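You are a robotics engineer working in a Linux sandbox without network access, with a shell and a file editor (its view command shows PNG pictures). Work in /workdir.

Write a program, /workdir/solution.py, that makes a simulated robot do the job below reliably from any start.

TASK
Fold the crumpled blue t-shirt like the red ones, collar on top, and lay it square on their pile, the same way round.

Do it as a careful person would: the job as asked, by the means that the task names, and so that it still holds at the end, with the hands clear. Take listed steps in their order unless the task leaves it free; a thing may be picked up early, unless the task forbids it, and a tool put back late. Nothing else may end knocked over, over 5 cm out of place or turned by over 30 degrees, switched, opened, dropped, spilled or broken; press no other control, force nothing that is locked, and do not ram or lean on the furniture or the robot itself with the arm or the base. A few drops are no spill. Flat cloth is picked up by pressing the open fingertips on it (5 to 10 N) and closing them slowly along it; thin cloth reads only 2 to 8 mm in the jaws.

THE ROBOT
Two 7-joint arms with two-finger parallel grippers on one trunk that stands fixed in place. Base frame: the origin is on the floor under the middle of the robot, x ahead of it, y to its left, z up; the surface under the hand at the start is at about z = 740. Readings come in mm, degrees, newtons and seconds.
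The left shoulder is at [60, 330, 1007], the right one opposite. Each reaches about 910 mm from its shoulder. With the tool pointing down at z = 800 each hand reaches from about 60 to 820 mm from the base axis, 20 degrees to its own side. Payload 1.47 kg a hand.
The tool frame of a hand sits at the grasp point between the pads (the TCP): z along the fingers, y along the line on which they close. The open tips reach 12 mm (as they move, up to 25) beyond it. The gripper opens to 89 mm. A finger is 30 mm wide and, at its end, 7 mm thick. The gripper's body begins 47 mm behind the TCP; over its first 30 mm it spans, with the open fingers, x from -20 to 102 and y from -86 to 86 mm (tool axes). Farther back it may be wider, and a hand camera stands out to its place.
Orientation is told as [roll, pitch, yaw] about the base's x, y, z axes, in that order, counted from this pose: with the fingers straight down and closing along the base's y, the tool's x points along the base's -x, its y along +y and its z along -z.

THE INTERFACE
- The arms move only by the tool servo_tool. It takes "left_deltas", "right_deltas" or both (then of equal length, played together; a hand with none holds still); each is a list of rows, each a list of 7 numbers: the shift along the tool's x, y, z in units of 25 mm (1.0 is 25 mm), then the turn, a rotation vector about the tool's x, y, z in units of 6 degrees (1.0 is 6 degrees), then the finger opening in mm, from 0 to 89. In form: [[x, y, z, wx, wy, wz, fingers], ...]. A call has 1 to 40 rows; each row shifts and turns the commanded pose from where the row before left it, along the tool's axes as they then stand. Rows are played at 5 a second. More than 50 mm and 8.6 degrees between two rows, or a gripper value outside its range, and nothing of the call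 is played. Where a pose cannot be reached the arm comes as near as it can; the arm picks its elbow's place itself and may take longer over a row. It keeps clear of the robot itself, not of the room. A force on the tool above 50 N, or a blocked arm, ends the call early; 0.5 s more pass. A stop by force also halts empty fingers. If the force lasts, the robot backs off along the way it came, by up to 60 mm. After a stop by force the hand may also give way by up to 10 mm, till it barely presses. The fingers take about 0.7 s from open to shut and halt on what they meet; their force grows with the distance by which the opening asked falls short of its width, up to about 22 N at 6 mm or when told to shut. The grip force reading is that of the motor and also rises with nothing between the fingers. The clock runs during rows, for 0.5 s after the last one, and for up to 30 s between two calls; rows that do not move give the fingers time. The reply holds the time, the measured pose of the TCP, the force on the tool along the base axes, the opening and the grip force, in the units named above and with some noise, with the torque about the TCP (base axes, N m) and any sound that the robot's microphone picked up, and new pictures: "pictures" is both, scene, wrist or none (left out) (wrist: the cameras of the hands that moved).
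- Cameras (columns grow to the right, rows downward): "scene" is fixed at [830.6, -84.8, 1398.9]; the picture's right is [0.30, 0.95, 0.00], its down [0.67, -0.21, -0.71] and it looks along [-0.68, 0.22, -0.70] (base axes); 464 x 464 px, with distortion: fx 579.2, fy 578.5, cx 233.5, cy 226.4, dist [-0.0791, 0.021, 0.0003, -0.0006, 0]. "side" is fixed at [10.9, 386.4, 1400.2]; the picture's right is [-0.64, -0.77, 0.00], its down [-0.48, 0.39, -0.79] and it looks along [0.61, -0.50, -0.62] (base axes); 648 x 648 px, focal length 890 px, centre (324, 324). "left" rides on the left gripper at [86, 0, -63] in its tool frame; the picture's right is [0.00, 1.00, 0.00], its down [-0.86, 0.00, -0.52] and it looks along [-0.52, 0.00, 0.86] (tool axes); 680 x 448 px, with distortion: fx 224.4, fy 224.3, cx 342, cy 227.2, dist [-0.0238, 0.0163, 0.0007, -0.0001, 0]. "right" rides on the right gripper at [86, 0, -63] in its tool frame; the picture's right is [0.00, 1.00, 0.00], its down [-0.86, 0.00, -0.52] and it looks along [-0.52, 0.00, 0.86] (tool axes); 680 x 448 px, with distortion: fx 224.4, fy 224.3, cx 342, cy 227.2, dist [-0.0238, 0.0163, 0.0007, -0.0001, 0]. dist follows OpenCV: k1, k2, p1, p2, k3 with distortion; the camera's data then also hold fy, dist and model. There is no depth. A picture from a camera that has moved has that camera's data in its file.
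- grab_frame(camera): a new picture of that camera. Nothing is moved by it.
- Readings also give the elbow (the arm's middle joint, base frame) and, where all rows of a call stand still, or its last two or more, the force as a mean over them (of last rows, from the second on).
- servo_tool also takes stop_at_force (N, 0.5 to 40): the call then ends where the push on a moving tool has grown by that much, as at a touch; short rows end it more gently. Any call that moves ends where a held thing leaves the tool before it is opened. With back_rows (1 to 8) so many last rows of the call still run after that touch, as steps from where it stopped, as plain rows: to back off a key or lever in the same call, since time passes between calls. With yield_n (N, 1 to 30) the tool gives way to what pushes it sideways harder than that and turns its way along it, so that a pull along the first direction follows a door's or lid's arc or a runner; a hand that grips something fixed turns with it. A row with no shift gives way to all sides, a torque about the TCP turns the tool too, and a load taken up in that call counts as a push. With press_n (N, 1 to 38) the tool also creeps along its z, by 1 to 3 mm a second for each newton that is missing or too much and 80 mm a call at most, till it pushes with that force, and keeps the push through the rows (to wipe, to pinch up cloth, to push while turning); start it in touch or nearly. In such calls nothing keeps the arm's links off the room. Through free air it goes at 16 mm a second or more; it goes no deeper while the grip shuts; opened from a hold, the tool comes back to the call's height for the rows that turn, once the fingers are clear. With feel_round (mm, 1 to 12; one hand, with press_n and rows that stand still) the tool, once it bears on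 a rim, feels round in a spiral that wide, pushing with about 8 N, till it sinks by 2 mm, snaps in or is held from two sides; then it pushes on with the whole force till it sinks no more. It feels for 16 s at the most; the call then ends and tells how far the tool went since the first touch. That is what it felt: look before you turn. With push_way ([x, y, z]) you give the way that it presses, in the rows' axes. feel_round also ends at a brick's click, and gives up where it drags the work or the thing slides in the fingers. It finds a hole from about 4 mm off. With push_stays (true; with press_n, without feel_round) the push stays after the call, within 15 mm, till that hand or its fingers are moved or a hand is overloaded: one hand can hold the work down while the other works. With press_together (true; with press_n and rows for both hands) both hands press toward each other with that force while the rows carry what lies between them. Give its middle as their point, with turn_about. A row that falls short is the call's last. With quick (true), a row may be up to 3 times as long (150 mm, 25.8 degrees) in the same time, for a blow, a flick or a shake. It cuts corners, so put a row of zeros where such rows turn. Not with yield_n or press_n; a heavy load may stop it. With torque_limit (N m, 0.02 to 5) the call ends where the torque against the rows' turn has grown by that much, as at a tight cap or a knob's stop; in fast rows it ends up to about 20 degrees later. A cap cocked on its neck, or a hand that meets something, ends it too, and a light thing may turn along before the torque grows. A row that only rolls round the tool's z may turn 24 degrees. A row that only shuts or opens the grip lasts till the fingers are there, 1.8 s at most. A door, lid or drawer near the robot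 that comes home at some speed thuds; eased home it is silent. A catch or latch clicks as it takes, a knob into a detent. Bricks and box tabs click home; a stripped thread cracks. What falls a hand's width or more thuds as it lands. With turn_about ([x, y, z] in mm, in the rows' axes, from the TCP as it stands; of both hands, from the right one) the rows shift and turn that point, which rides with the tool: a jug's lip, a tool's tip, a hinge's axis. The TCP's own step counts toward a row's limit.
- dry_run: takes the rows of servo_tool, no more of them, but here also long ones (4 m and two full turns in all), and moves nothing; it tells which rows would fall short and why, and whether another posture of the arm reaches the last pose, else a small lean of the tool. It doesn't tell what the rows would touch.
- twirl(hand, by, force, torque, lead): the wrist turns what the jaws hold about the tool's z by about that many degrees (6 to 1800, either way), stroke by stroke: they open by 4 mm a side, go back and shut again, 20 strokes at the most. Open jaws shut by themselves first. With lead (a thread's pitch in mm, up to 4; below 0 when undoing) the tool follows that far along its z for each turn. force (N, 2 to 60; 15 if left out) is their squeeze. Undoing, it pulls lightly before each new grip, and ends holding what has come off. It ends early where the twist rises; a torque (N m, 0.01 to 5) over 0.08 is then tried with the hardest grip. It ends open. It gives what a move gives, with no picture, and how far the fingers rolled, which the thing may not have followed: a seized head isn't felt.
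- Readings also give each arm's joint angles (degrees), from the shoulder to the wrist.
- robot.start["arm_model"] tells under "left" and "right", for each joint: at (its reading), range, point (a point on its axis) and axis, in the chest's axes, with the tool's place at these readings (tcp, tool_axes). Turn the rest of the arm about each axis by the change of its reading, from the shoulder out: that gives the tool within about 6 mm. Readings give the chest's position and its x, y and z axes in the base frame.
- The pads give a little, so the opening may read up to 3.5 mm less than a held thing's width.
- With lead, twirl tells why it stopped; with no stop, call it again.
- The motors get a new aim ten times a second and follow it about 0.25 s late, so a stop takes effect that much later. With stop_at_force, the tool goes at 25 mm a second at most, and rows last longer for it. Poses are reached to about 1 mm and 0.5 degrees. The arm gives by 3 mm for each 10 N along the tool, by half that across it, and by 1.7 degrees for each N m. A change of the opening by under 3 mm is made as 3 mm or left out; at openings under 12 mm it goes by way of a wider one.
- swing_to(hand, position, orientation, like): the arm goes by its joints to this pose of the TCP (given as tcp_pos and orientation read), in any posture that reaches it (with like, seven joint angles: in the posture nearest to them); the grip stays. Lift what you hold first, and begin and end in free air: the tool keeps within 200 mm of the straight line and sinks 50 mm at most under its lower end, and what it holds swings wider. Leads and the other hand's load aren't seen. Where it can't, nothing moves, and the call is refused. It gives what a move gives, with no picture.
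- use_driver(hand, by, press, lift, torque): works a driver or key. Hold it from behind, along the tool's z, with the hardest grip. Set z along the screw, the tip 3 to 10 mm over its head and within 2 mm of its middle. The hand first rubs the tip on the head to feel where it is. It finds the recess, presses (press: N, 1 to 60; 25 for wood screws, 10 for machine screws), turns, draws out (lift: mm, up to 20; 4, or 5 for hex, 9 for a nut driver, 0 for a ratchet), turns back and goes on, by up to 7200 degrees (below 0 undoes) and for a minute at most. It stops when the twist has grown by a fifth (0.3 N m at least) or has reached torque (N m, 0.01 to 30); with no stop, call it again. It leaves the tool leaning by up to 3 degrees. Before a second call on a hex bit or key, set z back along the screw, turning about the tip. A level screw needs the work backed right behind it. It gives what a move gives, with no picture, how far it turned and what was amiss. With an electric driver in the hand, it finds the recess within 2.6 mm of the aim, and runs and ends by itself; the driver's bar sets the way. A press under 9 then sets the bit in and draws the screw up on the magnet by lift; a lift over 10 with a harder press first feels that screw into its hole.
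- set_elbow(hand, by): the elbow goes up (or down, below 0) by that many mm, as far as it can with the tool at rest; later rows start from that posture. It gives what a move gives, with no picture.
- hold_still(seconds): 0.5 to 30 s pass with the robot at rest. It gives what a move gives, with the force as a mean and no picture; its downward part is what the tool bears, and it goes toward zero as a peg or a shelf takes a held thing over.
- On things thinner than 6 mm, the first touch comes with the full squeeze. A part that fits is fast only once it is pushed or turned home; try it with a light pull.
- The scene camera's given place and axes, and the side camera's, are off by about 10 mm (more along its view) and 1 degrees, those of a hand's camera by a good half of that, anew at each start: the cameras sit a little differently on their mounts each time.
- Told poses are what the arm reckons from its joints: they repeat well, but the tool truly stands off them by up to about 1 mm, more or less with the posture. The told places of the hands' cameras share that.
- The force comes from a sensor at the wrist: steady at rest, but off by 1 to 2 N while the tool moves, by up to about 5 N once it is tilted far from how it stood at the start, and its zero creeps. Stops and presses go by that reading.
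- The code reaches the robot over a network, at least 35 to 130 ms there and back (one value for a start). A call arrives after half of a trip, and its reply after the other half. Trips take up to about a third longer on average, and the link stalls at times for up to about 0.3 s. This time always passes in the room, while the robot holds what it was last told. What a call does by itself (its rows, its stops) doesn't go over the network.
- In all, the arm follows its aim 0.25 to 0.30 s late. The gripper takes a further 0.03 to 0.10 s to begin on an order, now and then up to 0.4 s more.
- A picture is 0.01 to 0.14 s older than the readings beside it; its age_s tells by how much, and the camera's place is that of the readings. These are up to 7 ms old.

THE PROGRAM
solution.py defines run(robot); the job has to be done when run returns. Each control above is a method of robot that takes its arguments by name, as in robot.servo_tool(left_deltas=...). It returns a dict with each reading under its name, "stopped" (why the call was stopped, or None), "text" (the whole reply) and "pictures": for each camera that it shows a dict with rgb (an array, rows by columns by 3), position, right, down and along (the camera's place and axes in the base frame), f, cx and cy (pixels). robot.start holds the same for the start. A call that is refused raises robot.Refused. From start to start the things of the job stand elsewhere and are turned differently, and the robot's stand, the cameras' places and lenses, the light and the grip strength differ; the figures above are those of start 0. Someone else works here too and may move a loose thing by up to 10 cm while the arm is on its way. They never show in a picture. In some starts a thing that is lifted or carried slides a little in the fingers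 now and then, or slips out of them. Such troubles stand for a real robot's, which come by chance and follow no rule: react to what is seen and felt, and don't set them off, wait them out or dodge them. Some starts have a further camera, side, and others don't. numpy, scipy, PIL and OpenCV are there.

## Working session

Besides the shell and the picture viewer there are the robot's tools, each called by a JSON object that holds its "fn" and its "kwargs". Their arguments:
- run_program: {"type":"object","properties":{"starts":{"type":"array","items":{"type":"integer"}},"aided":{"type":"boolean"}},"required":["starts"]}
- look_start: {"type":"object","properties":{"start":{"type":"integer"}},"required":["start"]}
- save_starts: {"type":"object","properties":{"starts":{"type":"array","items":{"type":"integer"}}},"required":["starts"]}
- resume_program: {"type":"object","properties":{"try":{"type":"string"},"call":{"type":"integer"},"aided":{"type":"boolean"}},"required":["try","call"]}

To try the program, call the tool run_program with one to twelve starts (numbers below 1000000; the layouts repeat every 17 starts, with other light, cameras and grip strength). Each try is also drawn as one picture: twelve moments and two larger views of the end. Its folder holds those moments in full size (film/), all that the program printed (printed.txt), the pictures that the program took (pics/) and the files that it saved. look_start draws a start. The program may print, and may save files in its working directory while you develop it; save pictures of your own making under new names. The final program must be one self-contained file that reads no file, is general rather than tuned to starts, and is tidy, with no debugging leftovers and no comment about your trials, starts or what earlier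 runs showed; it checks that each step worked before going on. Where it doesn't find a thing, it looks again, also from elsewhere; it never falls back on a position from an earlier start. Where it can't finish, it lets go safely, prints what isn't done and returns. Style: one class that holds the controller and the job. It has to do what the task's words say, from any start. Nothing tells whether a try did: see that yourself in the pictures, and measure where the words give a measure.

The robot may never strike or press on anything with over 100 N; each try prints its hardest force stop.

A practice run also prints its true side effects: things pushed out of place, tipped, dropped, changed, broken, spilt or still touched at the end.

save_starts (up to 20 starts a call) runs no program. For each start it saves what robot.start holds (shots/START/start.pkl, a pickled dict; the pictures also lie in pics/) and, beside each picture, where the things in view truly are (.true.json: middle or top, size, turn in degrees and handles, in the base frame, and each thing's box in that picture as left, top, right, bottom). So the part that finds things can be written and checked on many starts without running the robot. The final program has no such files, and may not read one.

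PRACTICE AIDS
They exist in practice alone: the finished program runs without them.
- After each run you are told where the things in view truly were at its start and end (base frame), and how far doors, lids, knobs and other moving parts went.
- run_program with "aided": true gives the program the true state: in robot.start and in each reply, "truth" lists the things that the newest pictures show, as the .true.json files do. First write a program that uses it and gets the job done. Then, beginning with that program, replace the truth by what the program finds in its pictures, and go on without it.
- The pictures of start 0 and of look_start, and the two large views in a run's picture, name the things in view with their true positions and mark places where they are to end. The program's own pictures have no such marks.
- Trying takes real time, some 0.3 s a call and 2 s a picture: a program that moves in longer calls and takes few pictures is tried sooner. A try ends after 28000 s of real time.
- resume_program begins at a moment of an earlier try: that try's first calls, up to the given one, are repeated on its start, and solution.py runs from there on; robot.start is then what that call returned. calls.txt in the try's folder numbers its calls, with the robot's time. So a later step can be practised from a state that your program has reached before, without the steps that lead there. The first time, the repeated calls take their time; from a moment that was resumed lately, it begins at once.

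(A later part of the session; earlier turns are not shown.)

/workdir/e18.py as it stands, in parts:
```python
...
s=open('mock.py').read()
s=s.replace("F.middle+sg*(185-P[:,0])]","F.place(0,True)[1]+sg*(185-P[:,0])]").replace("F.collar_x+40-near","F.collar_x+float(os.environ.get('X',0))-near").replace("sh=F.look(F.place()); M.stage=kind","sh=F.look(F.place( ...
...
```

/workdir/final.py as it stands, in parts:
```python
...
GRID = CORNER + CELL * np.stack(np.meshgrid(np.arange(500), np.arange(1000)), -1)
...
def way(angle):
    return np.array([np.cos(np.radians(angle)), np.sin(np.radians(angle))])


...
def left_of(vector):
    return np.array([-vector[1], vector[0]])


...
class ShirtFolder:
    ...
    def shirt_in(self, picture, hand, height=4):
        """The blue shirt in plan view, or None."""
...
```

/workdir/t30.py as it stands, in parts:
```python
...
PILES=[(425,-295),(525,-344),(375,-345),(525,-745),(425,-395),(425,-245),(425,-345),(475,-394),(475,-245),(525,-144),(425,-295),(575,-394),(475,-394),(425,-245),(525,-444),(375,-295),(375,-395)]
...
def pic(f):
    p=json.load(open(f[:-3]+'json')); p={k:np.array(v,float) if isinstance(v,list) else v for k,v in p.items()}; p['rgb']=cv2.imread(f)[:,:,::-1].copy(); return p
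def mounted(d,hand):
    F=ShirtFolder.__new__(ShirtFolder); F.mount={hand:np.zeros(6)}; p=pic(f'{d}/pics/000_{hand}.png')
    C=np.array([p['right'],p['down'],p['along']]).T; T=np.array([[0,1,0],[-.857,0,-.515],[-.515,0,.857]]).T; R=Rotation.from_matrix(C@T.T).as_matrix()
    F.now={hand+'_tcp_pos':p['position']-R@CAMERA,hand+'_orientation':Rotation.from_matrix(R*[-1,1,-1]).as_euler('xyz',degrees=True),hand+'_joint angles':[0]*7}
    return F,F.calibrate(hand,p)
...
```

View /workdir/v/m.png

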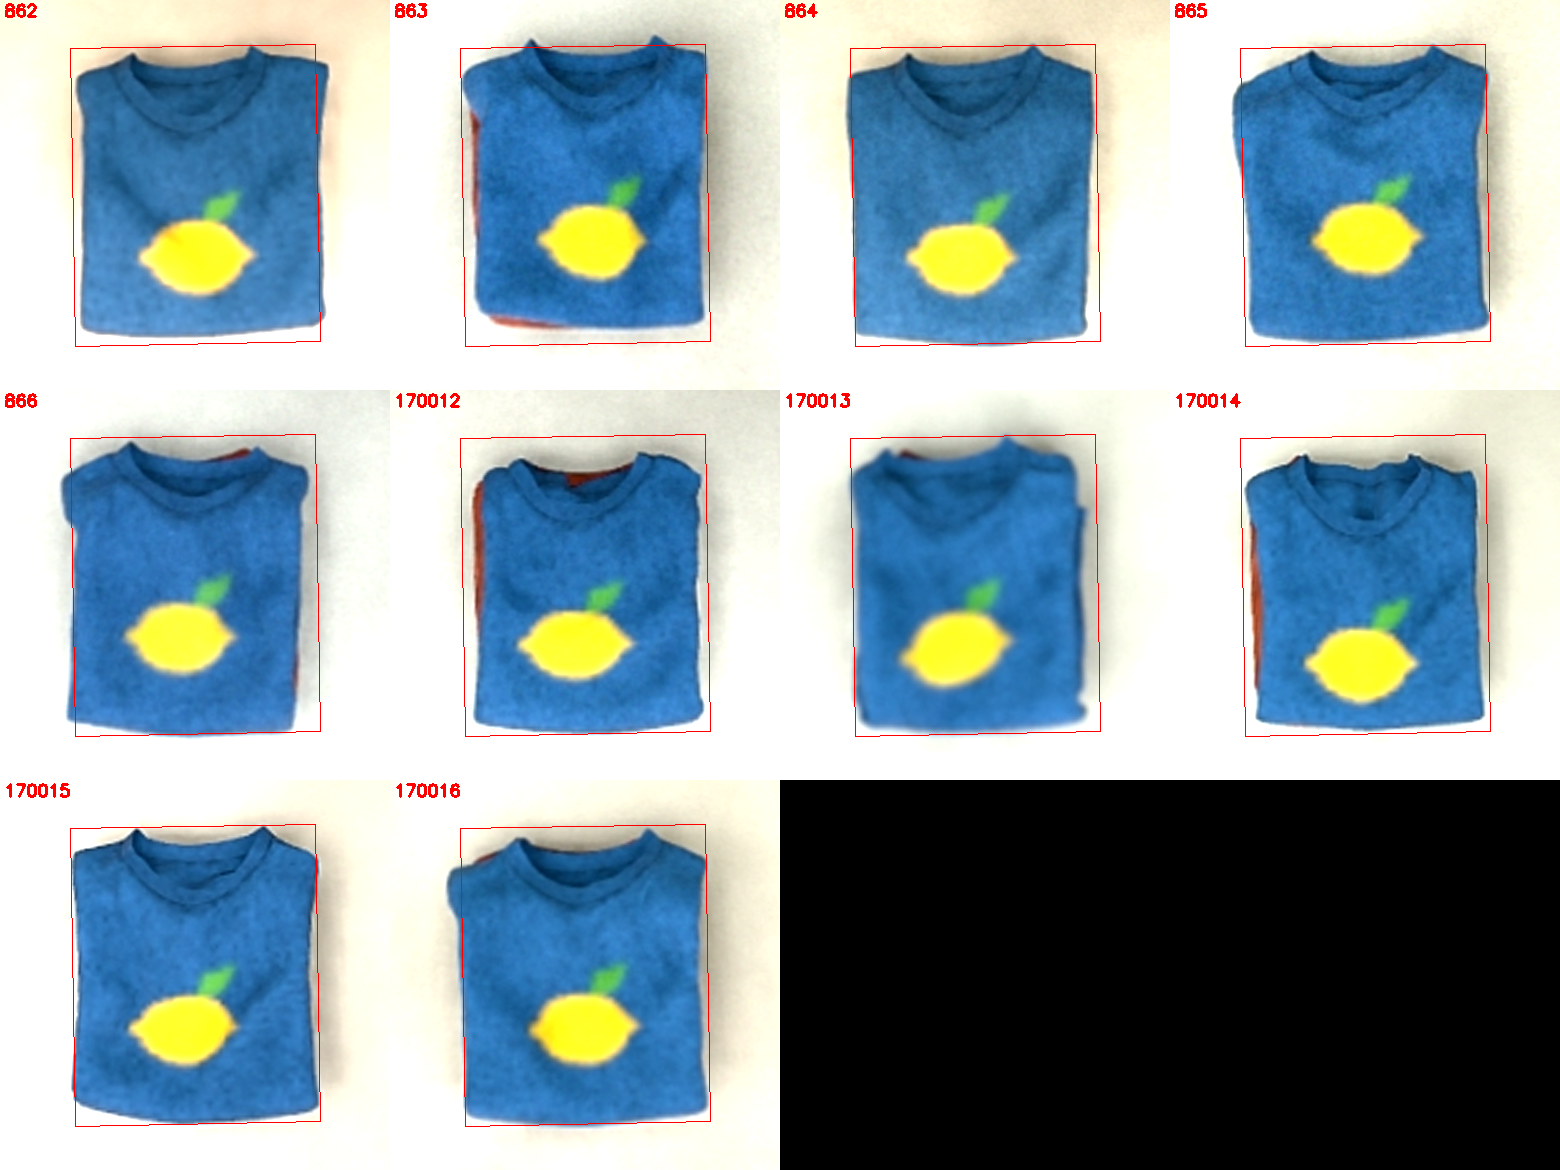

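View /workdir/runs/026_start863/film.png

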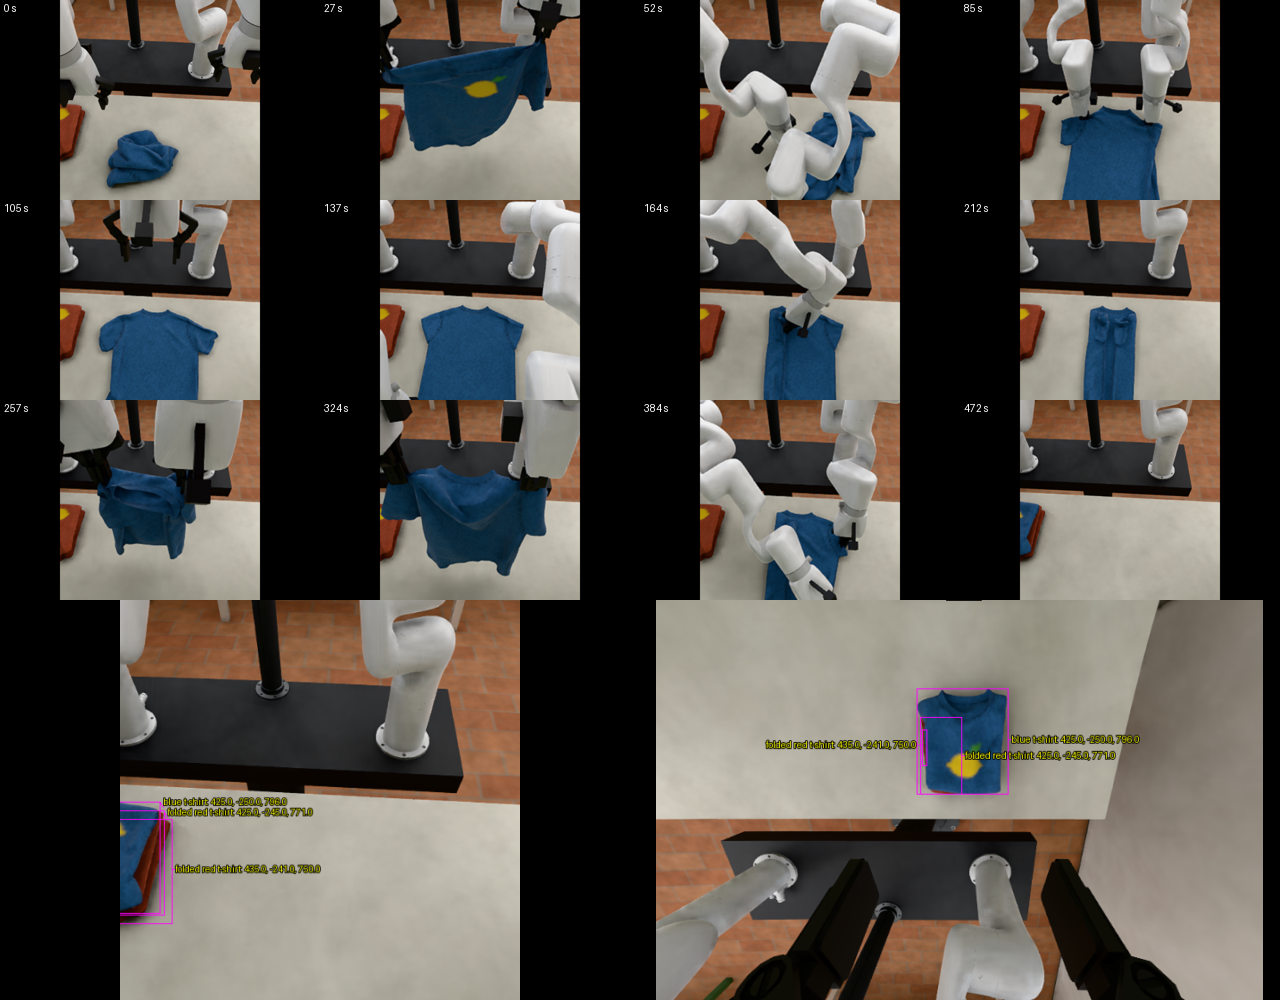

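```bash
cd /workdir && cat > t31.py <<'E'
import sys
sys.argv=['x']
src=open('t30.py').read().split("if __name__")[0]; exec(src)
MOVED={853:(508,-737,-3)}
rows=[]
for d in sorted(glob.glob('runs/02[56]_start*'),key=lambda d:int(d.split('start')[1])):
    k=int(d.split('start')[1]); f=sorted(glob.glob(d+'/pics/*t.png'))[-1]; hand=f.split('_')[-1][:-4]; F,ok=mounted(d,hand); p=pic(f)
    x,y,a=MOVED.get(k,(*PILES[k%17],1)); P=np.array([x,y],float); al=way(a); s=F.shirt_in(p,hand,58)
    Q=GRID[s.mask]-P; u=Q@al; v=Q@left_of(al)
    r=[-u.min()-114.5,u.max()-114.5,-v.min()-94.5,v.max()-94.5,np.ptp(u)-229,np.ptp(v)-189]; rows.append(r)
    print(k,np.array(r))
rows=np.array(rows); print('min',rows.min(0),'max',rows.max(0))
E
python3 t31.py; head -12 runs/026_start863/calls.txt | cut -c1-220; echo; grep -il -E "slip|left the|leaves|thud|drop|stopp" runs/02[56]_start*/calls.txt; cmp solution.py final.py && echo same; grep -n -E "open\(|imread|imwrite|truth|pickle|json" solution.py; grep -c "^class " solution.py; grep -n "^class " solution.py
```

```text
850 [ 1. -4. -1.  4. -3.  3.]
851 [ 1. -2.  5.  4. -2. 10.]
852 [  9. -16.   7.  -8.  -8.  -1.]
853 [  7.  -6.  10. -15.   1.  -5.]
854 [-1. -6. -6. -1. -8. -7.]
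855 [-9.  2. -2. -4. -8. -6.]
856 [-11.   8.   0.  -4.  -3.  -4.]
857 [ 7. -9.  7.  1. -2.  8.]
858 [ -4.  -6.   4.  10. -10.  14.]
859 [ -7. -10.  -4.   7. -17.   3.]
860 [ -1. -15.  10. -10. -16.  -0.]
861 [-1. -6.  3.  1. -7.  4.]
862 [-7. -2.  7. -6. -9.  1.]
863 [-13.   6.   0.  -3.  -7.  -3.]
864 [ 1. -2. -3.  2. -1. -1.]
865 [-3. -2.  0.  6. -6.  6.]
866 [ 1. -7. -8.  5. -6. -3.]
170012 [ -1. -14.  -5.  -9. -15. -14.]
170013 [ -3.  -2. -11.  -2.  -5. -13.]
170014 [ -3. -16.  -6.  -6. -20. -12.]
170015 [-1. -2.  0.  0. -4.  0.]
170016 [ 1. -4. -2.  9. -4.  7.]
min [-13. -16. -11. -15. -20. -14.] max [ 9.  8. 10. 10.  1. 14.]
1 3.0 s servo_tool
2 3.1 s grab_frame
3 5.8 s servo_tool
4 5.9 s grab_frame
5 9.0 s servo_tool
6 11.1 s servo_tool
7 11.9 s servo_tool
8 12.8 s servo_tool
9 20.2 s servo_tool
10 24.3 s servo_tool
11 27.3 s servo_tool
12 31.9 s servo_tool

same
1
121:class ShirtFolder:
```

View /workdir/runs/026_start170012/film.png

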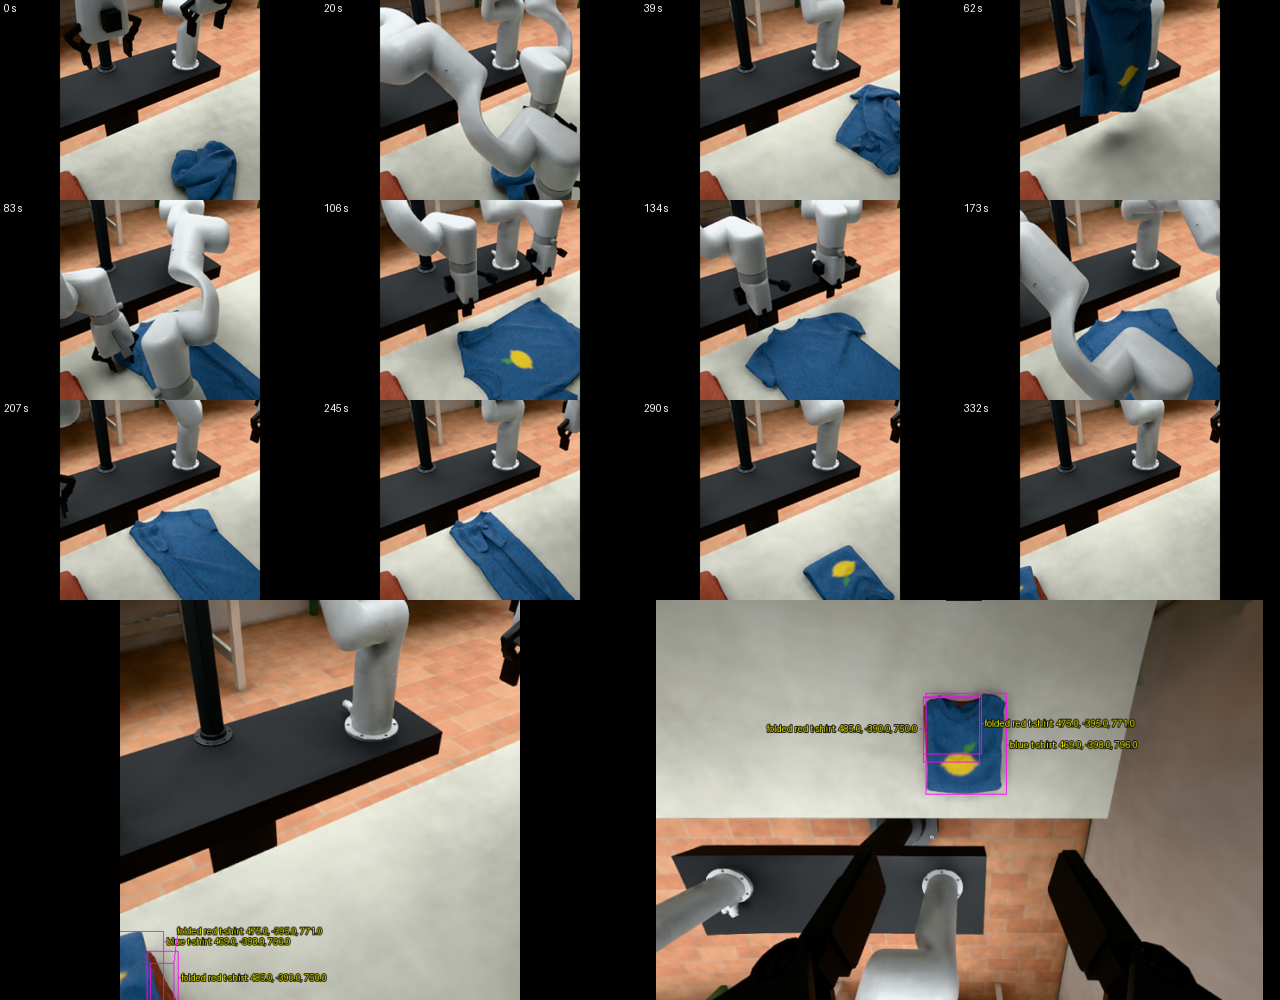

